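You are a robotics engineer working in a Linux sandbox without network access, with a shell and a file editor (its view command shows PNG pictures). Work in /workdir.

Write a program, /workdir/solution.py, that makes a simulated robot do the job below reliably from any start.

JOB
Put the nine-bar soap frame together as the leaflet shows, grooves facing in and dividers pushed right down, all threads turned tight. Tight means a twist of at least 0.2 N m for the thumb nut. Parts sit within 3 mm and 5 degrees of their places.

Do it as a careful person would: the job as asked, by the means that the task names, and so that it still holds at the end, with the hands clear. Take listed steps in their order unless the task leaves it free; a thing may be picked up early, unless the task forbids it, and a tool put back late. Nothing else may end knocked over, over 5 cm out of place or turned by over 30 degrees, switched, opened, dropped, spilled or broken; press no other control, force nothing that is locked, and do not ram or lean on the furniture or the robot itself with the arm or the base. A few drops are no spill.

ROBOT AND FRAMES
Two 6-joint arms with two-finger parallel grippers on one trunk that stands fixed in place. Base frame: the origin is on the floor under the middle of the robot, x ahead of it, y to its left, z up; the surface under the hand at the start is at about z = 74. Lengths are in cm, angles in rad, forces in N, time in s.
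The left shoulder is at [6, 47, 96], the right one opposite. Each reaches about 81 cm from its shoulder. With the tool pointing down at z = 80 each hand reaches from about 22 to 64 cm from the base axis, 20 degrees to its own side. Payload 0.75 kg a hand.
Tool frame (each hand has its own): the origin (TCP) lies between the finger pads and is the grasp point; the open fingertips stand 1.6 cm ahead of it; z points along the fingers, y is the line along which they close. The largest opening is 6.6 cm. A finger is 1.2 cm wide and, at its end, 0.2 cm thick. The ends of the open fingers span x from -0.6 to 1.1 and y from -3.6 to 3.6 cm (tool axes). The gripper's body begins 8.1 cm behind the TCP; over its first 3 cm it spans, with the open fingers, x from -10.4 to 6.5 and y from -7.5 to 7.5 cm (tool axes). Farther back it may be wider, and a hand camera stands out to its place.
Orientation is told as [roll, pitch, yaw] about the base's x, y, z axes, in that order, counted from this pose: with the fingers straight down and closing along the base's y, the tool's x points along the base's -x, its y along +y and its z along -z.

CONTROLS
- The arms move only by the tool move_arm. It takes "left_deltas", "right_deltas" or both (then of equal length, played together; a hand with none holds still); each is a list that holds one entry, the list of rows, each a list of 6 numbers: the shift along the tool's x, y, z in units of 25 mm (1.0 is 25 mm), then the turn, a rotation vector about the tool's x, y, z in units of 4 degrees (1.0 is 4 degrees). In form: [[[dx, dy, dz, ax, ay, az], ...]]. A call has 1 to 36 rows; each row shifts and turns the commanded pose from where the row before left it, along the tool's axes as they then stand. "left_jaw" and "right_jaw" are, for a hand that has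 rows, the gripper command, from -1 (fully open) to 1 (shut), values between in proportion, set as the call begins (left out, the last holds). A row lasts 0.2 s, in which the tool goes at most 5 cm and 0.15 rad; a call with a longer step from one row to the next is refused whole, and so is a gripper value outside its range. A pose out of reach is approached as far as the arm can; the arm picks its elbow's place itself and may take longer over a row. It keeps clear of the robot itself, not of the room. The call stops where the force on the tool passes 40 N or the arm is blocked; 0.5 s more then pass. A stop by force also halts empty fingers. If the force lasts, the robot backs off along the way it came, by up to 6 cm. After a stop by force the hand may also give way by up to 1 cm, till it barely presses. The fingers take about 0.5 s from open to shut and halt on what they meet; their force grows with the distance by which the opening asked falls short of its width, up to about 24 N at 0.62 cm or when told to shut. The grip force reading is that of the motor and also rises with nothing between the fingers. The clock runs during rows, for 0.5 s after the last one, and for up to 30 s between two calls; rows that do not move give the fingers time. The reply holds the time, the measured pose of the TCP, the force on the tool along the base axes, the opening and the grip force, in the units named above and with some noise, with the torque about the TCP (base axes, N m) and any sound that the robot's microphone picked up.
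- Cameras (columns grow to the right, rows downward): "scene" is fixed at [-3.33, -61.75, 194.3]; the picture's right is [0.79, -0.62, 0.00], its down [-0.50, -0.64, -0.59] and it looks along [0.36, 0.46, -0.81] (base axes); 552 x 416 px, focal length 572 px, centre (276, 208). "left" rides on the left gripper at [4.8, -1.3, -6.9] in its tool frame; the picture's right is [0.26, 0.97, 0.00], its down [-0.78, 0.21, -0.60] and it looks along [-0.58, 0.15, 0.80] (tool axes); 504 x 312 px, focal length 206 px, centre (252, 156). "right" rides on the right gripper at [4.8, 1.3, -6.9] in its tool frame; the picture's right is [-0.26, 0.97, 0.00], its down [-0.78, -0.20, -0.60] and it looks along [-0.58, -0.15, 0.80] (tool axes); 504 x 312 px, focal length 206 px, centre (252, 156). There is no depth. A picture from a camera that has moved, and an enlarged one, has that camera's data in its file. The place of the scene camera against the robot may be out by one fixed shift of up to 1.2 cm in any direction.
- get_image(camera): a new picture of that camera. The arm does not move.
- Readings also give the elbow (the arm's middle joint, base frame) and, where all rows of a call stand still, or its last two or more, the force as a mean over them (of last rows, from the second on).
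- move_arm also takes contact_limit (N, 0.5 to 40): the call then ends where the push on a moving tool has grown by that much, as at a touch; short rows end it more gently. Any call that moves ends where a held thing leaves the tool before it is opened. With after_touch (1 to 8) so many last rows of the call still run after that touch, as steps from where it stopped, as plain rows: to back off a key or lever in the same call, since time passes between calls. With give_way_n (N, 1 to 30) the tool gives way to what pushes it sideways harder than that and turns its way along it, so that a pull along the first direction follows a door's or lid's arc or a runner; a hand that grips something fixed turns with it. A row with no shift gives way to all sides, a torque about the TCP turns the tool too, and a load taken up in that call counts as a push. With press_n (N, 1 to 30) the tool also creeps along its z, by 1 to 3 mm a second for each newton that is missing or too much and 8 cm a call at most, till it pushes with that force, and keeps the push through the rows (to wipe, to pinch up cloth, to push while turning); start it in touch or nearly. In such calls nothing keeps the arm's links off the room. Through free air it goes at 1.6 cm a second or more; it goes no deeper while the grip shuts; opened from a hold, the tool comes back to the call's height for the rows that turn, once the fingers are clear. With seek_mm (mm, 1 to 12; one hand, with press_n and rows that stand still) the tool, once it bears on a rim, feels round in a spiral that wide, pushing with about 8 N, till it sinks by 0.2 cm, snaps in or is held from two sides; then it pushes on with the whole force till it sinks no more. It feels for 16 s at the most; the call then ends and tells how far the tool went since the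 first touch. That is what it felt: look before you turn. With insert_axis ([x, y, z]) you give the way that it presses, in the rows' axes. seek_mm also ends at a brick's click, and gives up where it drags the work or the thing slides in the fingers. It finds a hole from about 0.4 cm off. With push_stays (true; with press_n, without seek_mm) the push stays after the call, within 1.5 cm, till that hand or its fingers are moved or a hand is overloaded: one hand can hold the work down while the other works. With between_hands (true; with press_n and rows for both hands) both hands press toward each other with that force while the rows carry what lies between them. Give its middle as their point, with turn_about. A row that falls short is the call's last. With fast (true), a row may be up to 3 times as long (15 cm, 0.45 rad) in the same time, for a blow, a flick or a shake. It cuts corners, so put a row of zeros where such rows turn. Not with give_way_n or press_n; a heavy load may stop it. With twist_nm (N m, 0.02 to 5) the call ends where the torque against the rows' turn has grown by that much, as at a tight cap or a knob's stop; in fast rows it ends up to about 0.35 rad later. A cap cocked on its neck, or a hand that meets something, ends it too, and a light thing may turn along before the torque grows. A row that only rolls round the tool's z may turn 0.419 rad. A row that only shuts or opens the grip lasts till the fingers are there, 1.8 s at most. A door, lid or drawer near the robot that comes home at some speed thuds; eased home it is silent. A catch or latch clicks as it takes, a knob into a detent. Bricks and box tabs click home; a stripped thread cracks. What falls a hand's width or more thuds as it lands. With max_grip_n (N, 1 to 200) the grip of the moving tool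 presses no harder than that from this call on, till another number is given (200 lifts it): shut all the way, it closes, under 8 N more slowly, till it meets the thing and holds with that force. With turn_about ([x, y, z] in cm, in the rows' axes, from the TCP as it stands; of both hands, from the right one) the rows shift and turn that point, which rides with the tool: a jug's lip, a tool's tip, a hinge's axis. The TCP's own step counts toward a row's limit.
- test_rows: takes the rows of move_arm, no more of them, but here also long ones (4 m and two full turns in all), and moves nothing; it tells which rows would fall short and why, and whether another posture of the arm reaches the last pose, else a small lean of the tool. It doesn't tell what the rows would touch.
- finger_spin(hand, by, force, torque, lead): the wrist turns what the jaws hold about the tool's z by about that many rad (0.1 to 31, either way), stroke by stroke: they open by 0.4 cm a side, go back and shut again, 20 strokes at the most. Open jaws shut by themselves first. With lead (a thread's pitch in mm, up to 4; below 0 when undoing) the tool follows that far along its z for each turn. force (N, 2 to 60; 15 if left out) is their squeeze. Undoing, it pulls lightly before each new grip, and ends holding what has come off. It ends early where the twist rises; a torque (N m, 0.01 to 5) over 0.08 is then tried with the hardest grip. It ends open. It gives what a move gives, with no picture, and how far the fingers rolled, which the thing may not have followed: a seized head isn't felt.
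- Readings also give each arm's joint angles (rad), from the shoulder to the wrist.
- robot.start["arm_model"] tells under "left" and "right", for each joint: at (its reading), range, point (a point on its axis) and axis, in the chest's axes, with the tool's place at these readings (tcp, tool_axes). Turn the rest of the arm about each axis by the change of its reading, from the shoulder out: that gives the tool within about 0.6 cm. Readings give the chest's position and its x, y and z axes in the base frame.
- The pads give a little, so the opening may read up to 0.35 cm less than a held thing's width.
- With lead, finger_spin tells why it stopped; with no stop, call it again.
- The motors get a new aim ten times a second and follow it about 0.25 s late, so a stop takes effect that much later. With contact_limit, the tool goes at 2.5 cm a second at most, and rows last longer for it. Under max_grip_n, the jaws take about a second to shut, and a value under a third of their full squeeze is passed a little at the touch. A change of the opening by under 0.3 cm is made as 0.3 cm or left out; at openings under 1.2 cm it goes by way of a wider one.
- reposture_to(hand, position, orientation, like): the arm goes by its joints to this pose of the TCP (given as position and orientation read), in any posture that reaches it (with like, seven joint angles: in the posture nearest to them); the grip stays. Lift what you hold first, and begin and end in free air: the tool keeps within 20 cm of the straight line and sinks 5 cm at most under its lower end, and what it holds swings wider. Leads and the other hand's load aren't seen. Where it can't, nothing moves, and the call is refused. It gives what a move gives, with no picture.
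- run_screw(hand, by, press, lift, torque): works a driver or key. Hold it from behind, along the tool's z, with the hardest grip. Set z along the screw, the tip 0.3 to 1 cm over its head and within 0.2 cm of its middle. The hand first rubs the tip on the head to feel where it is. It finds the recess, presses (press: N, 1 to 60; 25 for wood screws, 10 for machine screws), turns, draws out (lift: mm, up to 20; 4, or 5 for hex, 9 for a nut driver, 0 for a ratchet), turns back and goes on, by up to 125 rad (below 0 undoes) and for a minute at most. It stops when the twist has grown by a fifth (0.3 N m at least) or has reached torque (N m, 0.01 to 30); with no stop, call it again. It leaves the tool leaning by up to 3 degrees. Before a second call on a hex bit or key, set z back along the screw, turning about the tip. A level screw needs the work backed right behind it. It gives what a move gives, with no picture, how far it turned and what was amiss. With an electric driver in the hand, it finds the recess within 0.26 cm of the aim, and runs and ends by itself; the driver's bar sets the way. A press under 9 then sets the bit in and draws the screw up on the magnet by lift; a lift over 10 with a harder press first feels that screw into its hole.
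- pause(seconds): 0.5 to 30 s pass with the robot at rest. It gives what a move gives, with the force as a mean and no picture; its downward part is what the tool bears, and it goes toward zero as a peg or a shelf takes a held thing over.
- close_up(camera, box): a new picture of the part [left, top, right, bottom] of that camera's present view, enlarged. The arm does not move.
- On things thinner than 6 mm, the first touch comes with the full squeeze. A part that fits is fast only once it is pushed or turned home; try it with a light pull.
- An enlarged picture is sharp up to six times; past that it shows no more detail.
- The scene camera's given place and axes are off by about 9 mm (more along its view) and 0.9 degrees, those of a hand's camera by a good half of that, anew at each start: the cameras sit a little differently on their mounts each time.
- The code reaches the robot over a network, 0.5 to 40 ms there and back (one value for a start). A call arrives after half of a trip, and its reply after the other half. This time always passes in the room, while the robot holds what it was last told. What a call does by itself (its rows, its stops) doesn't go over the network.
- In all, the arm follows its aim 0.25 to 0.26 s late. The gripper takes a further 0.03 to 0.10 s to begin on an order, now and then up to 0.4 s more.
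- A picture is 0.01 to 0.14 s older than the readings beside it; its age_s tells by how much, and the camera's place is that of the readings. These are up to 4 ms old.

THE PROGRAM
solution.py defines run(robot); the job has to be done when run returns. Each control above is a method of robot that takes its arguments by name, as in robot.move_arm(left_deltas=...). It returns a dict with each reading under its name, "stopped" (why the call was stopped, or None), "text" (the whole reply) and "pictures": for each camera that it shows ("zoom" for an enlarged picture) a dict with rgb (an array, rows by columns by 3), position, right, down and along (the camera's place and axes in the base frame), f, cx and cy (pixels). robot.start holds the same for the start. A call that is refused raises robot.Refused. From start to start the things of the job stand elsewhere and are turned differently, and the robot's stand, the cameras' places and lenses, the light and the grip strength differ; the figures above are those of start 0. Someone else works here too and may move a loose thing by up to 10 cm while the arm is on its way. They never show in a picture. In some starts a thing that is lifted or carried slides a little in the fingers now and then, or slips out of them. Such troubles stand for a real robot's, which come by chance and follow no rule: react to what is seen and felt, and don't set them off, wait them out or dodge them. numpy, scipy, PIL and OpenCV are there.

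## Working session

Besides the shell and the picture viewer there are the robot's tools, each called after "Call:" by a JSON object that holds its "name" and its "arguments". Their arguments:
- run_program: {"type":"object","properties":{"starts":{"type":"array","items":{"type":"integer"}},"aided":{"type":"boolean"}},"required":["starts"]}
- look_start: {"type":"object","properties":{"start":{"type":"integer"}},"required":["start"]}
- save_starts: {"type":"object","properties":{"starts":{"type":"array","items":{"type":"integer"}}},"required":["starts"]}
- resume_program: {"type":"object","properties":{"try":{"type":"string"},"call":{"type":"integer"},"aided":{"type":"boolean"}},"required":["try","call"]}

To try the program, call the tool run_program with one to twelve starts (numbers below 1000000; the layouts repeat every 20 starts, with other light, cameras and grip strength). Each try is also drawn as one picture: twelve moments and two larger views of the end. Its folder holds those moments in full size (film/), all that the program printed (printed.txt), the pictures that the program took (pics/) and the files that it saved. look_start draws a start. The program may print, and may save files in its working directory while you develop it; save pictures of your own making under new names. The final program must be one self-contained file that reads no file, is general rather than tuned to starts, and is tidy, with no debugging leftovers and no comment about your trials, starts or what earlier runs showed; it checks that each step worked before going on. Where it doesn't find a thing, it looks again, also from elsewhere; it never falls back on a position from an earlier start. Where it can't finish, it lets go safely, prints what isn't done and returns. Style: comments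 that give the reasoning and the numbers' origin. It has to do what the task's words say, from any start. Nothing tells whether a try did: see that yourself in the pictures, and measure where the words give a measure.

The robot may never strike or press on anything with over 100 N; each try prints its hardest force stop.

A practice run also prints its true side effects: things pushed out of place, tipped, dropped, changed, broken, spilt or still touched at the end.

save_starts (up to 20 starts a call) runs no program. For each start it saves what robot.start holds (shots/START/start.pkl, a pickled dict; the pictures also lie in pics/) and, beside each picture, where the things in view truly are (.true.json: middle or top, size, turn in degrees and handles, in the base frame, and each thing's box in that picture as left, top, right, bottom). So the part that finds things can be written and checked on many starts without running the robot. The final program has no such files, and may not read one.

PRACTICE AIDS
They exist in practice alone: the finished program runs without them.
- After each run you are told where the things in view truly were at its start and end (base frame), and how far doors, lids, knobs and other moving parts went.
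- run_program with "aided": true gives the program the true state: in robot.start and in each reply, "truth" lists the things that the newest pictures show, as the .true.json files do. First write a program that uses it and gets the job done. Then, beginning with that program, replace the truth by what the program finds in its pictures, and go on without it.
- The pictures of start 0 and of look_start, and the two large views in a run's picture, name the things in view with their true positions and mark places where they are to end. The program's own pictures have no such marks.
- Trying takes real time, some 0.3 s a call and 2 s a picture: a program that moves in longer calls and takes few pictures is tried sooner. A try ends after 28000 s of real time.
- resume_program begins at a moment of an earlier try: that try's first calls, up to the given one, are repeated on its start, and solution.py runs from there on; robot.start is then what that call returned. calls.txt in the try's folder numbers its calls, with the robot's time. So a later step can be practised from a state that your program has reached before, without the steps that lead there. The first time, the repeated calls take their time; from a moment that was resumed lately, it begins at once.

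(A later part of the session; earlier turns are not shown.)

```bash
cd /workdir && ls && wc -l src/*
```

```text
G.pkl
__pycache__
armerr.pkl
build.sh
cams5.pkl
cams5b.pkl
contrasts.npy
dev.py
devhook.py
dist.py
drops.py
dry.py
ev.py
exp.py
explib.py
explib2.py
final.py
kin.py
lg.sh
mont.py
o1.txt
o2.txt
off.py
off_old.py
old
ov.py
pics
resume.sh
runs
shots
sn.py
snap.py
snaps
solution.py
src
start0
stitch.py
sub.py
t1.py
t10.py
t11.py
t12.py
t13.py
t14.py
t15.py
t2.py
t2b.py
t3.py
t4.py
t5.py
t6.py
t7.py
t8.py
t9.py
tl.sh
view
views.py
    83 src/a_geom.py
   222 src/b_model.py
   451 src/c_vision.py
   204 src/d_arm.py
   269 src/e_cell.py
   482 src/f_find.py
   100 src/g_grasp.py
   336 src/h_hands.py
   607 src/i_job.py
  2754 total
```

```bash
cd /workdir && cat src/a_geom.py src/b_model.py
```

```text
"""Puts the nine-bar soap frame together: sides, ends, long and cross dividers, clamp bars, thumb nuts.

The fits have less than a millimetre of play, while the arms' readings are off by degrees. So the program keeps
a model of every part, arm and camera, and fits the models' edges to each picture with one Kalman filter.
That finds the parts and calibrates the arms at the same time; while one hand works, the other one watches.
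The base is first slid to the front of the table, where the hands can point straight down at its seats.
"""
import collections
import contextlib
import copy
import itertools

import cv2
import numpy as np
from scipy.ndimage import map_coordinates
from scipy.spatial.transform import Rotation

# ---------------------------------------------------------------------------------------------
# Poses: 4 x 4 matrices, lengths in cm, angles in rad
# ---------------------------------------------------------------------------------------------

DEG = np.pi / 180
X, Y, Z = np.eye(3)


def turn(vector):
    return cv2.Rodrigues(np.array(vector, float))[0]


def turn_of(matrix):
    return Rotation.from_matrix(matrix).as_rotvec()


def pose(position=(0, 0, 0), rotation=np.eye(3)):
    T = np.eye(4)
    T[:3, :3], T[:3, 3] = rotation, position
    return T


def flat(x, y, z, yaw=0.0):
    return pose((x, y, z), turn(Z * yaw))


def inverse(T):
    return pose(-T[:3, :3].T @ T[:3, 3], T[:3, :3].T)


def apply(T, points):
    return np.asarray(points, float) @ T[:3, :3].T + T[:3, 3]


def step_pose(step):
    return pose(step[:3], turn(step[3:]))


def step_between(A, B):
    """Shift and turn that lead from pose A to pose B, in A's axes."""
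    T = inverse(A) @ B
    return np.r_[T[:3, 3], turn_of(T[:3, :3])]


def shifted(T, shift):
    return pose(T[:3, 3] + shift, T[:3, :3])


def yaw_of(T):
    return np.arctan2(T[1, 0], T[0, 0])


def wrap(angle, period=2 * np.pi):
    return (angle + period / 2) % period - period / 2


def unit(vector):
    return vector / np.linalg.norm(vector)


def cost_of(option):
    """Options are tuples that begin with their cost or their merit."""
    return option[0]


norm = np.linalg.norm


# ---------------------------------------------------------------------------------------------
# Models of the things. Each is a few convex solids; its origin is the middle of its foot,
# x runs along it and z up.
# ---------------------------------------------------------------------------------------------

TABLE_Z = 74.0
TABLE, WHITE, BROWN, YELLOW, RACK, BLUE, PINK, GROOVE, BLACK, STEEL, HOLE, FINGER, VOID, HIDDEN = range(14)


class Solid:
    """The convex body between two matching rings of corners."""

    def __init__(self, first, second, tint):
        first, second = np.array(first, float), np.array(second, float)
        n = len(first)
        self.tint = tint
        self.corners = np.vstack([first, second])
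        ring = [(i, (i + 1) % n) for i in range(n)]
        self.edges = np.array(ring + [(a + n, b + n) for a, b in ring] + [(i, i + n) for i in range(n)])
        caps = [np.cross(r[1] - r[0], r[2] - r[0]) for r in (first, second)]
        normals = np.vstack([np.cross(np.roll(first, -1, 0) - first, second - first)] + caps)
        points = np.vstack([first, first[0], second[0]])
        outward = np.sign(np.sum(normals * (points - self.corners.mean(0)), axis=1))
        self.normals = normals * (outward / norm(normals, axis=1))[:, None]
        self.offsets = np.sum(self.normals * points, axis=1)


def prism(outline, axis, low, high, tint):
    """A convex outline, given in the two other axes, drawn out along one axis."""
    return Solid(*(np.insert(np.array(outline, float), axis, level, axis=1) for level in (low, high)), tint)


def oblong(xs, ys, z):
    return [(xs[0], ys[0], z), (xs[1], ys[0], z), (xs[1], ys[1], z), (xs[0], ys[1], z)]


def box(xs, ys, zs, tint):
    return Solid(oblong(xs, ys, zs[0]), oblong(xs, ys, zs[1]), tint)


def disc(x, y, radius, zs, tint, sides=20):
    angles = np.arange(sides) * 2 * np.pi / sides
    return prism(np.c_[x + radius * np.cos(angles), y + radius * np.sin(angles)], 2, zs[0], zs[1], tint)


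def span(half):
    return -half, half


# The outer sizes are the parts' own; grooves, slots and chamfers were measured in enlarged pictures.
# Every fit has about 0.6 mm of play a side, and a chamfer that catches another 1.5 mm.
PLATE_TOP, FLOOR_TOP, POST_TOP, BAR_TOP = 1.6, 2.0, 6.2, 7.4    # over the base's foot
STUD_X, STUD_Y = 11.8, 8.05     # from the base's middle; the sides and the bars run from stud to stud
END_X, CROSS_X, LONG_Y = 10.45, 3.35, 2.55      # and here stand the ends and the dividers
SLOT = 0.21     # half the width of a groove or a slot
RACK_BOARD, BAR_RAIL = 0.8, 1.6     # heights of a rack's board, and of the rails that the bars lie on


def base_solids():
    """A plate with a raised floor. At each corner, a post guides an end, and a wing on the post guides a side."""
    solids = [box(span(13.5), span(10.5), (0, PLATE_TOP), WHITE), box(span(9.85), span(7.45), (PLATE_TOP, FLOOR_TOP), WHITE)]

    def guide(inner, outer):
        return np.array([(inner, PLATE_TOP), (outer, PLATE_TOP), (outer, POST_TOP), (inner + 0.15, POST_TOP), (inner, POST_TOP - 0.4)])

    for sx, sy in itertools.product((1, -1), repeat=2):
        solids += [prism(guide(11.09, 12.5) * (sx, 1), 1, sy * 6.31, sy * 9.35, BROWN),
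                   prism(guide(8.67, 9.35) * (sy, 1), 0, sx * 8.7, sx * 11.09, BROWN),
                   disc(sx * STUD_X, sy * STUD_Y, 0.3, (POST_TOP, 8.75), STEEL)]
    return solids


def wall_solids(length, groove_at):
    """A side or an end: a back plate and three panels with the grooves between them, facing +y."""
    half, top, a, b = length / 2, 4.6, groove_at - SLOT, groove_at + SLOT
    back = [(0.12 - half, 0), (half - 0.12, 0), (half, 0.25), (half, top), (-half, top), (-half, 0.25)]
    middle = [(-a, 0), (a, 0), (a, top - 0.3), (a - 0.16, top), (0.16 - a, top), (-a, top - 0.3)]
    outer = np.array([(b, 0), (half - 0.12, 0), (half, 0.25), (half, top), (b + 0.16, top), (b, top - 0.3)])
    panels = [prism(panel, 1, 0.15, 0.55, YELLOW) for panel in (middle, outer, outer * (-1, 1))]
    grooves = [box((k * a, k * b), (0.15, 0.548), (0.002, top - 0.3), GROOVE) for k in (1, -1)]
    return [prism(back, 1, -0.55, 0.15, YELLOW)] + panels + grooves


def divider_solids(length, slot_at, slots_up, tint):
    """A strip and three tabs, with the slots between the tabs."""
    half, top, mid, a, b = length / 2, 4.2, 2.05, slot_at - SLOT, slot_at + SLOT
    if slots_up:
        strip = [(0.19 - half, 0), (half - 0.19, 0), (half, 0.3), (half, mid), (-half, mid), (-half, 0.3)]
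        middle = [(-a, mid), (a, mid), (a, top - 0.28), (a - 0.17, top), (0.17 - a, top), (-a, top - 0.28)]
        outer = np.array([(b, mid), (half, mid), (half, top), (b + 0.17, top), (b, top - 0.28)])
    else:
        strip = [(-half, mid), (half, mid), (half, top), (-half, top)]
        middle = [(-a, mid), (a, mid), (a, 0.28), (a - 0.17, 0), (0.17 - a, 0), (-a, 0.28)]
        outer = np.array([(b, mid), (half, mid), (half, 0.3), (half - 0.19, 0), (b + 0.17, 0), (b, 0.28)])
    return [prism(part, 1, -0.15, 0.15, tint) for part in (strip, middle, outer, outer * (-1, 1))]


def rack_solids(length, rail_at, for_bars):
    """A board with two slotted rails. The rails only count as what hides things and is in the way."""
    rails = [(-3.55, 10.5, 2.2)] + [(-11.8, -4.45, BAR_RAIL)] * for_bars
    return [box(span(length / 2), span(12.5), (0, RACK_BOARD), RACK)] + [
        box((x - 0.58, x + 0.58), (near, far), (RACK_BOARD, top), HIDDEN) for near, far, top in rails for x in span(rail_at)]


def finger_solids(side):
    """Four tapering pieces, from the tip back, as the hands' cameras show them. The inner faces form a narrow V."""
    rings = [oblong(xs, side * np.array(ys), z) for xs, ys, z in (
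        ((-0.11, 0.88), (-0.013, 0.158), 1.52), ((-1.09, 1.41), (0.258, 1.42), -1.23), ((-2.05, 2.0), (0.45, 2.25), -3.45),
        ((-2.65, 2.85), (0.55, 2.45), -4.75), ((-2.65, 3.05), (0.55, 2.45), -7.7))]
    return [Solid(a, b, tint) for a, b, tint in zip(rings, rings[1:], (FINGER, HIDDEN, HIDDEN, HIDDEN))]


SOLIDS = {
    'base': base_solids(),
    'side': wall_solids(22.0, CROSS_X),
    'end': wall_solids(14.9, LONG_Y),
    'long divider': divider_solids(20.5, CROSS_X, True, BLUE),
    'cross divider': divider_solids(15.7, LONG_Y, False, PINK),
    'bar': [box(span(13.0), span(1.0), (0, 1.2), BROWN)] + [disc(x, 0, 0.4, (-0.002, 1.202), HOLE, 12) for x in span(STUD_X)],
    'nut': [disc(0, 0, 1.35, (0.57, 1.6), BLACK, 12), disc(0, 0, 0.6, (0, 0.57), YELLOW, 12),
            disc(0, 0, 0.33, (-0.002, 1.602), HOLE, 12)],
    'long rack': rack_solids(27.0, 7.0, True),
    'short rack': rack_solids(20.0, 5.2, False),
    'finger+': finger_solids(1),
    'finger-': finger_solids(-1),
    # The gripper's body as the task gives it, and the wrist behind it. What follows are generous envelopes.
    'hand': [box((-10.4, 6.5), span(7.5), (-11.1, -8.1), HIDDEN), box((-10.4, 6.5), span(4.5), (-15.0, -11.1), HIDDEN),
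             box(span(3.5), span(4.0), (-23.0, -15.0), HIDDEN)],
    'link': [box(span(4.0), span(5.0), (-4.0, 34.0), HIDDEN)],
    'turret': [disc(0, 0, 8.0, (-12.0, 4.0), HIDDEN, 8)],
    'platform': [box((-10, 18.2), span(61), (70, 84), VOID)],
    'leaflet': [box((0, 30), span(25), (0, 30), HIDDEN)],
    'room': [box((-60, 0), (side * 62, side * 100), (0, 130), HIDDEN) for side in (1, -1)],
    'floor': [box((-150, 0), span(150), (-1, 0.001), VOID)]}


class Shape:
    """A model's solids, with their planes and points along their edges gathered for distance tests."""

    def __init__(self, solids):
        self.solids = solids
        self.normals = np.vstack([solid.normals for solid in solids])
        self.offsets = np.concatenate([solid.offsets for solid in solids])
        self.firsts = np.cumsum([0] + [len(solid.offsets) for solid in solids[:-1]])
        points = np.vstack([np.linspace(a, b, min(int(norm(b - a) / 0.7) + 2, 60))
                            for solid in solids for a, b in solid.corners[solid.edges]])
        self.points = points[np.unique(np.round(points / 0.2), axis=0, return_index=True)[1]]
        self.low, self.high = points.min(0), points.max(0)
        self.middle, self.size = (self.low + self.high) / 2, self.high - self.low
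        self.corners = np.array(list(itertools.product(*zip(self.low, self.high))))

    def distance(self, points, enough):
        near = points[np.all((points > self.low - enough) & (points < self.high + enough), axis=1)]
        if not len(near):
            return enough
        return min(np.maximum.reduceat(near @ self.normals.T - self.offsets, self.firsts, axis=1).min(), enough)


SHAPES = {kind: Shape(solids) for kind, solids in SOLIDS.items()}


class Body:
    """A thing, a hand or a camera, with its pose in the frame of whatever carries it."""

    def __init__(self, kind, local=np.eye(4), parent=None):
        self.kind, self.local, self.parent = kind, local, parent
        self.shape = SHAPES.get(kind)

    @property
    def T(self):
        return self.local if self.parent is None else self.parent.T @ self.local

    @property
    def at(self):
        return self.T[:3, 3]

    @property
    def middle(self):
        return apply(self.T, self.shape.middle)

    @property
    def corners(self):
        return apply(self.T, self.shape.corners)

    def put(self, T):
        self.local = T if self.parent is None else inverse(self.parent.T) @ T

    def hand_to(self, parent):
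        T = self.T
        self.parent = parent
        self.put(T)

    def chain(self):
        return [self] + (self.parent.chain() if self.parent else [])

    def state(self):
        return self.local

    def restate(self, state, step):
        self.local = state @ step_pose(step)

    def twists(self):
        """Shift and turn, in its own axes, for a unit of each of the six numbers that place it."""
        return np.eye(6)


def gap(movers, obstacles, table=False, enough=5.0):
    """The least distance between two sets of bodies, below 0 where they overlap, and enough at the most."""
    least = enough
    placed = [(body.shape, body.T, body.middle) for body in obstacles]
    for mover in movers:
        own, T, middle = mover.shape, mover.T, mover.middle
        if table:
            least = min(least, apply(T, own.points)[:, 2].min() - TABLE_Z)
        for shape, U, other_middle in placed:
            if norm(middle - other_middle) < (norm(own.size) + norm(shape.size)) / 2 + least:
                between = inverse(U) @ T
                least = min(least, shape.distance(apply(between, own.points), max(least, 0)),
                            own.distance(apply(inverse(between), shape.points), max(least, 0)))
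    return least
```

```bash
cd /workdir && cat src/d_arm.py src/e_cell.py
```

```text
# ---------------------------------------------------------------------------------------------
# The arms: where a hand truly is, and how to bring it to a pose against the joints' friction
# ---------------------------------------------------------------------------------------------

JOINTS = [0, 1, 3, 4, 5, 6]                 # the third reading is a dummy
JOINT_AXES = np.array([Z, Y, Y, Z, Y, Z])   # with the arm stretched straight up
WIDEST = 6.6
DOWN = np.diag([-1.0, 1.0, -1.0])           # the tool's axes where the orientation reads zero
# How far each joint trails its aim while it moves, as read against commanded poses.
SLACK = np.array([2.5, 19.0, 6.0, 2.5, 3.5, 3.5]) * 1e-3
STILL = 0.25 * SLACK      # a joint that is to move less than this gets only a part of its lead
# With the elbow straighter than this, the friction holds the hand a centimetre off in height.
LEAST_ELBOW = 0.62
# Leaning back no farther than this, the elbow stays over the robot's own platform, clear of the furniture round it.
MOST_BACKWARD = 0.38
# The readings are off by degrees, mostly in the wrist; beyond fixed offsets little is left.
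JOINT_DOUBT = np.array([1.2, 1.2, 1.5, 2.5, 2.5, 2.5]) * DEG
HAND_DOUBT = doubt(0.05, 0.15)


def camera_pose(picture):
    axes = np.array([picture['right'], picture['down'], picture['along']]).T
    return pose(picture['position'], Rotation.from_matrix(axes).as_matrix())


class Linkage(Body):
    """The six joints from shoulder to TCP. What is unknown about them is an offset of each reading."""

    def __init__(self, model, parent):
        super().__init__('linkage', parent=parent)
        shoulder, elbow, wrist = (np.array(model['point'][k]) for k in (1, 3, 5))
        self.upper, self.fore, self.tip = norm(elbow - shoulder), norm(wrist - elbow), norm(model['tcp'] - wrist)
        self.bend = model['at'][3] - np.arccos((elbow - shoulder) @ (wrist - elbow) / self.upper / self.fore)
        elbow = self.upper * np.array([np.sin(self.bend), 0, np.cos(self.bend)])
        self.links = np.array([0 * Z, 0 * Z, elbow, self.fore * Z, 0 * Z, 0 * Z])
        # One arm is the other's mirror image: its rolling joints count the other way.
        self.signs = np.where(JOINT_AXES[:, 2] > 0, np.sign(model['axis'][0][2]), 1.0)
        self.limits = np.sort(np.array(model['range'])[JOINTS] * self.signs[:, None], axis=1)
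        self.read, self.offsets = np.zeros(6), np.zeros(6)

    def frames(self, q):
        frames = [np.eye(4)]
        for link, axis, angle in zip(self.links, JOINT_AXES, q):
            frames.append(frames[-1] @ pose(link, turn(axis * angle)))
        return frames[1:] + [frames[-1] @ pose(self.tip * Z)]

    def forward(self, q):
        return self.frames(q)[-1]

    def backward(self, T):
        """Joint angles for a pose, elbow up and wrist bent down; beyond reach, the elbow comes out straight."""
        wrist = T[:3, 3] - self.tip * T[:3, 2]
        elbow = np.arccos(np.clip((wrist @ wrist - self.upper ** 2 - self.fore ** 2) / (2 * self.upper * self.fore), -1, 1))
        swing = np.arctan2(wrist[1], wrist[0])
        lean = (np.arctan2(norm(wrist[:2]), wrist[2])
                - np.arctan2(self.fore * np.sin(elbow), self.upper + self.fore * np.cos(elbow)))
        R = turn(-Y * (lean + elbow)) @ turn(-Z * swing) @ T[:3, :3]
        return np.array([swing, lean - self.bend, elbow + self.bend, np.arctan2(R[1, 2], R[0, 2]),
                         np.arccos(np.clip(R[2, 2], -1, 1)), np.arctan2(R[2, 1], -R[2, 0])])

    def state(self):
        return self.offsets

    def restate(self, state, step):
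        self.offsets = state + step
        self.local = self.forward(self.read + self.offsets)

    def twists(self):
        *frames, T = self.frames(self.read + self.offsets)
        axes = np.array([F[:3, :3] @ axis for F, axis in zip(frames, JOINT_AXES)])
        shifts = np.cross(axes, T[:3, 3] - np.array([F[:3, 3] for F in frames]))
        return np.c_[shifts @ T[:3, :3], axes @ T[:3, :3]].T


class Arm:
    def __init__(self, name, start, belief):
        self.name, self.belief = name, belief
        model = start['arm_model'][name]
        chest = pose(start['chest position'], np.array(start['chest axes']).T)
        self.shoulder = chest @ pose(model['point'][1])
        self.mount = Body('mount', self.shoulder)
        self.side = np.sign(self.mount.at[1])
        self.linkage = Linkage(model, self.mount)
        self.tool = Body('tool', parent=self.linkage)
        self.hand = Body('hand', parent=self.tool)
        self.fingers = [Body(kind, parent=self.hand) for kind in ('finger+', 'finger-')]
        self.links = [Body('link', parent=self.mount) for _ in range(2)]
        self.bodies = [self.hand] + self.fingers + self.links
        self.turret = Body('turret', self.shoulder)
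        belief.reset(self.hand, HAND_DOUBT)
        self.take(start)
        self.aim = self.q
        self.camera_as_read = inverse(self.hand.T) @ camera_pose(start['pictures'][name])
        self.camera = Body('camera', self.camera_as_read, self.hand)
        self.calibration = {self.mount: doubt(0.2, 0.2), self.linkage: JOINT_DOUBT,
                            self.tool: doubt(0.15, 0.6), self.camera: doubt(0.35, 0.5)}
        self.held, self.grip, self.hold = None, None, 0.0     # what it holds, how, and at what opening
        self.goal, self.failures = None, []                   # the hand pose now worked at, and those that went wrong

    @property
    def q(self):
        return self.linkage.read

    def read_pose(self, reply):
        """The TCP as read, from the shoulder. Orientation and joint angles are each noisy, so both are used."""
        axes = Rotation.from_euler('xyz', reply[self.name + '_orientation']).as_matrix() @ DOWN
        T = inverse(self.shoulder) @ pose(reply[self.name + '_position'], axes)
        by_joints = self.linkage.forward(np.array(reply[self.name + '_joint angles'])[JOINTS] * self.linkage.signs)
        return T @ pose(rotation=turn(0.4 * step_between(T, by_joints)[3:]))

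    def take(self, reply):
        self.width, self.torque = reply[self.name + '_grip_width'], np.array(reply[self.name + '_ft_torque'])
        self.move_to(self.read_pose(reply))

    def take_picture(self, picture):
        """A picture's camera pose is free of noise, which makes it the better reading."""
        self.move_to(inverse(self.shoulder) @ camera_pose(picture) @ inverse(self.camera_as_read))

    def move_to(self, T):
        """The part of the hand's error that no offset explains fades as the arm travels."""
        q = self.linkage.backward(T)
        kept = np.exp(-norm(q - self.q) / 0.8)
        self.belief.loosen(self.hand, HAND_DOUBT * np.sqrt(1 - kept ** 2), kept)
        self.hand.local = step_pose(kept * step_between(np.eye(4), self.hand.local))
        self.stand(q, self.width)

    def stand(self, q, width):
        """Sets the models of hand, links and fingers to these readings."""
        self.linkage.read, self.width = q, width
        self.linkage.restate(self.linkage.offsets, 0.0)
        frames = self.linkage.frames(q + self.linkage.offsets)
        self.links[0].local, self.links[1].local = frames[1] @ pose(rotation=turn(Y * self.linkage.bend)), frames[2]
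        for finger, side in zip(self.fingers, (1, -1)):
            finger.local = pose(side * width / 2 * Y)

    def pose_at(self, q):
        return self.mount.T @ self.linkage.forward(q + self.linkage.offsets) @ self.tool.local @ self.hand.local

    def joints_for(self, T):
        """The readings at which the hand truly has this pose."""
        flange = inverse(self.mount.T) @ T @ inverse(self.tool.local @ self.hand.local)
        return self.linkage.backward(flange) - self.linkage.offsets

    def margin(self, q):
        """How far (rad) the nearest limit is; the wrist has to stay bent so that it doesn't flip."""
        low, high = self.linkage.limits.T
        return min(np.min(q - low) - 0.05, np.min(high - q) - 0.05, q[1] + MOST_BACKWARD, q[2] - LEAST_ELBOW,
                   q[4] - 0.2, 2.0 - abs(q[3]))

    def within_reach(self, T):
        """The pose, drawn level toward the shoulder if the arm would be too straight there."""
        links = self.linkage
        longest = abs(links.upper + links.fore * np.exp(1j * (LEAST_ELBOW + 0.03 + links.offsets[2] - links.bend)))
        wrist = T[:3, 3] - links.tip * T[:3, 2] - self.mount.at
        beyond = norm(wrist[:2]) - np.sqrt(max(longest ** 2 - wrist[2] ** 2, 1.0))
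        return shifted(T, -max(beyond, 0) * unit(wrist * (1, 1, 0)))

    def gap_at(self, q, obstacles, width=None, table=True, loaded=True):
        """The least distance from the arm, and from what it holds, to obstacles if it stood at q."""
        with posed([(self, q, self.width if width is None else width)]):
            movers = [self.hand] + self.fingers + ([self.held] if self.held and loaded else [])
            obstacles = [body for body in obstacles if body not in movers + self.links]
            least = gap(self.links, [body for body in obstacles if body is not self.turret], table)
            return gap(movers, obstacles, table, least)

    def kept_in_range(self, path, last):
        """A path of joint angles that goes on from the last ones without a jump by a full turn, and stops at the limits."""
        low, high = self.linkage.limits.T
        return [last := np.clip(last + wrap(q - last), low + 0.03, high - 0.03) for q in path]

    def path_to(self, T, pace):
        start = self.hand.T
        shift, turning = T[:3, 3] - start[:3, 3], step_between(start, T)[3:]
        count = int(max(norm(shift) / pace, norm(turning) / 0.07)) + 1
        return self.kept_in_range([self.joints_for(pose(start[:3, 3] + share * shift, start[:3, :3] @ turn(share * turning)))
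                                   for share in eased(count)], self.q)

    def aims_along(self, path):
        """Aims that lead each moving joint by its slack.

        The first only takes the slack up. The last gives it back, as a joint left under tension creeps on.
        """
        aims, at = [], self.q
        lead = np.zeros(6)
        for q in path:
            way = np.clip((q - at) / STILL, -1, 1)
            lead = lead + way * SLACK - np.abs(way) * lead
            aims += [q + lead] if aims else [at + lead, q + lead]
            at = q
        return aims + [aims[-1], at]

    def rows_to(self, aims, fast):
        """The rows of move_arm, each with the aim that it ends at; steps over a row's limits are split."""
        rows, last, aims = [], self.aim, self.kept_in_range(aims, self.aim)
        while aims:
            step = step_between(self.linkage.forward(last), self.linkage.forward(aims[0]))
            if norm(step[:3]) > 4.5 or norm(step[3:]) > (0.4 if fast else 0.135):
                aims.insert(0, (last + aims[0]) / 2)
            else:
                last = aims.pop(0)
                rows.append(((step / np.repeat((2.5, 4 * DEG), 3)).tolist(), last))
        return rows


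# ---------------------------------------------------------------------------------------------
# The robot at its table: moving and looking
# ---------------------------------------------------------------------------------------------

PARKED = np.array([-0.25, -0.25, 1.85, 0.0, 1.54, 0.0])    # hand down, 30 cm out and 25 cm over the table
CLEARANCES = (2.2, 1.2)     # wanted and least: on its way the hand strays from its path by up to a centimetre


class Trouble(Exception):
    """A step didn't work out. The text says what was seen or felt; the parts, if any, have to be found anew."""

    def __init__(self, text, *parts):
        super().__init__(text)
        self.parts = list(parts)


class Lost(Trouble):
    def __init__(self, part):
        super().__init__(f'a {part.kind} is not where it was', part)


def sight(azimuth, dip):
    return np.array([np.cos(azimuth) * np.cos(dip), np.sin(azimuth) * np.cos(dip), -np.sin(dip)])


def eased(count):
    """Shares of a way that start and end slowly, so that nothing swings."""
    return (1 - np.cos(np.linspace(0, np.pi, count + 1)[1:])) / 2


class Cell:
    def __init__(self, robot):
        self.robot, self.belief = robot, Belief()
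        self.arms = [Arm(name, robot.start, self.belief) for name in ('left', 'right')]
        self.scene_camera = Body('camera', camera_pose(robot.start['pictures']['scene']))
        self.calibration = {self.scene_camera: doubt((0.8, 0.8, 1.2), 0.8)} | self.arms[0].calibration | self.arms[1].calibration
        self.distrust(1.0)
        self.cameras = {arm.camera: arm.name for arm in self.arms} | {self.scene_camera: 'scene'}
        self.lenses = {camera: View(robot.start['pictures'][name], camera) for camera, name in self.cameras.items()}
        self.things, self.backdrop = [], []
        # Furniture may stand on either side of the robot's platform, so the arms stay out of there.
        self.keep_off = [Body('room', flat(20.0, 0, TABLE_Z))]
        self.trunk = [Body('platform')] + [arm.turret for arm in self.arms]

    def distrust(self, share):
        """Adds this share of the first doubt about the arms' readings and the cameras' places."""
        for body, doubts in self.calibration.items():
            self.belief.loosen(body, share * doubts)

    def other(self, arm):
        return self.arms[arm is self.arms[0]]

    @property
    def scene(self):
        return self.things + self.arms[0].bodies + self.arms[1].bodies + self.trunk + self.backdrop

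    @property
    def obstacles(self):
        return [body for body in self.scene if body not in self.backdrop] + self.keep_off

    def call(self, control, **arguments):
        try:
            reply = getattr(self.robot, control)(**arguments)
        except self.robot.Refused as refusal:
            raise Trouble(f'the robot refused a call: {refusal}') from refusal
        if 'left_joint angles' in reply:
            for arm in self.arms:
                arm.take(reply)
        return reply

    def play(self, aims, widths=(), rest=1, fast=False):
        """Runs one or both arms through their aims. Gives the reason if the robot stopped on the way."""
        rows = {arm: arm.rows_to(own, fast) for arm, own in aims.items()}
        count = max(map(len, rows.values())) + rest
        for arm, own in rows.items():
            own += [([0.0] * 6, own[-1][1] if own else arm.aim)] * (count - len(own))
        for first in range(0, count, 36):
            arguments = {arm.name + '_deltas': [[row for row, _ in own[first:first + 36]]] for arm, own in rows.items()}
            for arm, width in dict(widths).items():
                arguments[arm.name + '_jaw'] = float(np.clip(1 - 2 * width / WIDEST, -1, 1))
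            reply = self.call('move_arm', **arguments, fast=fast)
            # A row that falls short ends the call too, though it isn't told as a stop.
            stopped = reply['stopped'] or 'out of reach' in reply['text'] and 'a pose was out of reach'
            for arm, own in rows.items():
                arm.aim = arm.q if stopped else own[first:first + 36][-1][1]
            if stopped:
                return stopped
        return None

    def follow(self, paths, widths=(), fast=False):
        """Leads arms along paths of joint angles through free air."""
        stopped = self.play({arm: arm.aims_along(path) for arm, path in paths.items()}, widths, 0, fast)
        if stopped:
            raise Trouble(f'the arm was stopped: {stopped}')
        for arm in paths:
            # The robot's own aim can't be read. Where the arm comes to rest tells what it must be.
            arm.aim = arm.aim + 0.6 * (arm.q - arm.aim)

    def line(self, arm, T, pace=1.5, widths=()):
        """Moves the hand straight to a pose, by pace cm a row."""
        self.follow({arm: arm.path_to(T, pace)}, widths)

    def settle(self, arm, T, within=0.1):
        """Corrects till the hand is at a pose, to so many cm sideways; height and turn matter less."""
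        for _ in range(6):
            miss = step_between(shifted(np.eye(4), arm.hand.at), pose(T[:3, 3], T[:3, :3] @ arm.hand.T[:3, :3].T))
            if norm(miss[:2]) < within and abs(miss[2]) < 2.2 * within and norm(miss[3:]) < 0.1 * within:
                break
            self.follow({arm: [arm.joints_for(T)]})
        if norm(miss[:2]) > 0.5 or abs(miss[2]) > 1.0:
            raise Trouble(f'the {arm.name} hand stays {norm(miss[:3]):.1f} cm short of {np.round(T[:3, 3])}')

    def jaws(self, arm, width):
        self.play({arm: []}, {arm: width}, rest=4)

    def route(self, arm, T, height):
        """Joint angles along a way up to a height, across and down to a pose; None if the arm can't follow it.

        The hand turns about the vertical, so that a held thing stays level, the way round that its wrist allows.
        """
        start = arm.hand.T
        change = Rotation.from_matrix(T[:3, :3] @ start[:3, :3].T).as_quat()
        short = wrap(2 * np.arctan2(change[2], change[3]))
        tilt = turn_of(turn(-Z * short) @ T[:3, :3] @ start[:3, :3].T)
        a, d = start[:3, 3], T[:3, 3]
        b, c = (np.r_[p[:2], max(p[2], height)] for p in (a, d))
        for yaw in (short, short - np.copysign(2 * np.pi, short)):
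            legs = np.array([norm(b - a) / 2.0, max(norm(c - b) / 3.0, np.hypot(yaw, norm(tilt)) / 0.09), norm(d - c) / 2.0])
            knots = np.r_[0, np.cumsum(legs + 1e-6)]
            path = []
            for along in eased(int(knots[-1]) + 2) * knots[-1]:
                share = np.interp(along, knots, (0, 0, 1, 1))
                place = [np.interp(along, knots, column) for column in np.array([a, b, c, d]).T]
                axes = turn(Z * yaw * share) @ turn(tilt * share) @ start[:3, :3]
                path.append(arm.joints_for(arm.within_reach(pose(place, axes))))
            smooth = np.abs(np.diff([arm.q] + path, axis=0)).max() < 0.6
            if smooth and min(map(arm.margin, path)) > min(arm.margin(arm.q), 0) - 0.03:
                return path
        return None

    def is_clear(self, arm, path, ends, clearance):
        """Whether the arm and its load keep a clearance all along a path, or less only above its tight ends.

        Each test tells how far nothing can be hit, and the next one is made there.
        """
        path = np.array([arm.q] + path)
        poses = [arm.pose_at(q) for q in path]
        shifts = np.diff([T[:3, 3] for T in poses], axis=0)
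        # Nothing that the hand carries lies more than 15 cm from the TCP.
        swings = 15.0 * np.array([norm(step_between(A, B)[3:]) for A, B in zip(poses, poses[1:])])
        way, across = (np.r_[0, np.cumsum(norm(shifts * axes, axis=1) + swings + 1e-6)] for axes in (1, (1, 1, 0)))
        along = 0.5
        while along < way[-1]:
            done = np.interp(along, way, across)
            needed = min(clearance, *(np.minimum(ends, 0.8) - 0.25 + 0.4 * np.array([done, across[-1] - done])))
            spare = arm.gap_at(np.array([np.interp(along, way, joint) for joint in path.T]), self.obstacles) - needed
            if spare < 0:
                return False
            along += spare + 0.6
        return True

    def clear_way(self, arm, T, clearances=CLEARANCES):
        """The lowest way to a pose that keeps the arm and its load clear; None if there is none."""
        ends = arm.gap_at(arm.q, self.obstacles), arm.gap_at(arm.joints_for(T), self.obstacles)
        lowest = min(arm.hand.at[2], T[2, 3])
        heights = [lowest] + [h for h in TABLE_Z + np.array([12, 15, 18, 21, 25, 31]) if h > lowest]
        for clearance, height in itertools.product(clearances, heights) if ends[1] > 0 else ():
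            path = self.route(arm, T, height)
            if path and self.is_clear(arm, path, ends, clearance):
                return path
        return None

    def travel(self, arm, T, widths=()):
        """Takes the hand to a pose. The other arm makes room if it has to; failing that, both draw back first."""
        other = self.other(arm)
        path = self.clear_way(arm, T, CLEARANCES[:1])
        if not path or not other.held and min(arm.gap_at(q, other.bodies, table=False) for q in path[::-3]) < 3.0:
            if not other.held:
                self.park(other)
            path = self.clear_way(arm, T)
        for parked in (arm, other):
            if not path and self.park(parked):
                path = self.clear_way(arm, T)
        if not path:
            raise Trouble(f'the {arm.name} arm has no clear way to {np.round(T[:3, 3])}')
        self.follow({arm: path}, widths)

    def park(self, arm):
        """Draws an arm back and up on its own side, with the wrist in the middle of its range. Gives whether it moved."""
        q = PARKED * (arm.side, 1, 1, 1, 1, 1)
        T = shifted(arm.hand.T, arm.pose_at(q)[:3, 3] - arm.hand.at) if arm.held else arm.pose_at(q)
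        if norm(step_between(arm.hand.T, T) * (1, 1, 1, 10, 10, 10)) < 3.0:
            return False
        path = self.clear_way(arm, T)
        # Where the wrist can't follow a straight way, the hand backs out a little and goes on by the joints.
        for out in () if path else (12.0 * Z, -8.0 * arm.hand.T[:3, 2], 8.0 * arm.side * Y, 0 * Z):
            way = arm.path_to(arm.within_reach(shifted(arm.hand.T, out)), 2.0)
            way += list(way[-1] + np.outer(eased(int(np.abs(q - way[-1]).max() / 0.07) + 2), q - way[-1]))
            if not path and self.is_clear(arm, way, (arm.gap_at(arm.q, self.obstacles), 5.0), CLEARANCES[1]):
                path = way
        if path:
            self.follow({arm: path})
        return bool(path)

    def picture(self, camera, points=None):
        """A picture, enlarged to the points if any are given; None where they are out of view."""
        name = self.cameras[camera]
        if points is None:
            picture = self.call('get_image', camera=name)['pictures'][name]
        else:
            lens = self.lenses[camera]
            in_camera = apply(inverse(camera.T), points)
            pixels = lens.pixels(in_camera[in_camera[:, 2] > 2.0])
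            if not lens.inside(pixels).any():
                return None
            pixels = pixels[lens.inside(pixels, -20)]
            low, high = np.maximum(pixels.min(0) - 5, 0), np.minimum(pixels.max(0) + 5, lens.size)
            half = lens.size * np.clip(np.max((high - low) / lens.size), 1 / 6, 1) / 2
            middle = np.clip((low + high) / 2, half, lens.size - half)
            picture = self.call('close_up', camera=name, box=np.r_[middle - half, middle + half].tolist())['pictures']['zoom']
        for arm in self.arms:
            if arm.camera is camera:
                arm.take_picture(picture)
        return View(picture, camera, self.stance())

    def stance(self):
        return [(arm, arm.q, arm.width) for arm in self.arms]

    def with_load(self, body, but=()):
        """A body and the things that sit in it."""
        return [body] + [thing for thing in self.things if thing.parent is body and thing not in but]

    def fit(self, views, subjects=()):
        """Fits everything to some pictures. Gives the support of each subject that is in view.

        What doesn't fit is left out of the update, so that it can't drag the rest along.
        """
        bodies = self.things + [finger for arm in self.arms for finger in arm.fingers if any(
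            view.camera is arm.camera and view.stance[self.arms.index(arm)][2] > 6.4 for view in views)]
        before = self.belief.saved()
        marked = self.belief.update(views, bodies, self.scene)
        groups = {body: self.with_load(body, subjects) for body in bodies}
        supports = {body: support(marked, group) for body, group in groups.items()}
        misfits = [body for body, own in supports.items() if own.count and own.share < FITTING]
        if any(body in subjects or supports[body].count > 30 for body in misfits):
            self.belief.restore(before)
            strays = [thing for body in misfits for thing in groups[body]]
            self.belief.update(views, [body for body in bodies if body not in strays], self.scene)
        return {body: supports[body] for body in subjects if supports[body].count >= 12}

    def vantage(self, arm, target, distance, sights, keep_off=()):
        """The handiest pose that has the target between the open fingertips, seen along one of the sights."""
        eye = arm.camera.local[:3, 3]
        line = unit(np.array([0.6, 0, 1.6]) - eye)
        poses = []
        for rank, sight in enumerate(sights):
            nearest = Rotation.align_vectors([sight], [line])[0].as_matrix()
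            for roll in np.arange(0, 360, 20) * DEG:
                axes = turn(sight * roll) @ nearest
                T = pose(target - distance * sight - axes @ eye, axes)
                q = arm.joints_for(T)
                if arm.margin(q) > 0.05:
                    poses.append((0.15 * rank + 2 * (1 + axes[2, 2]) + 0.1 * np.abs(q - arm.q).max(), q, T))
        for _, q, T in sorted(poses, key=lambda entry: entry[0])[:40]:
            if arm.gap_at(q, self.obstacles + list(keep_off), WIDEST) > 2.5:
                return T
        return None
```

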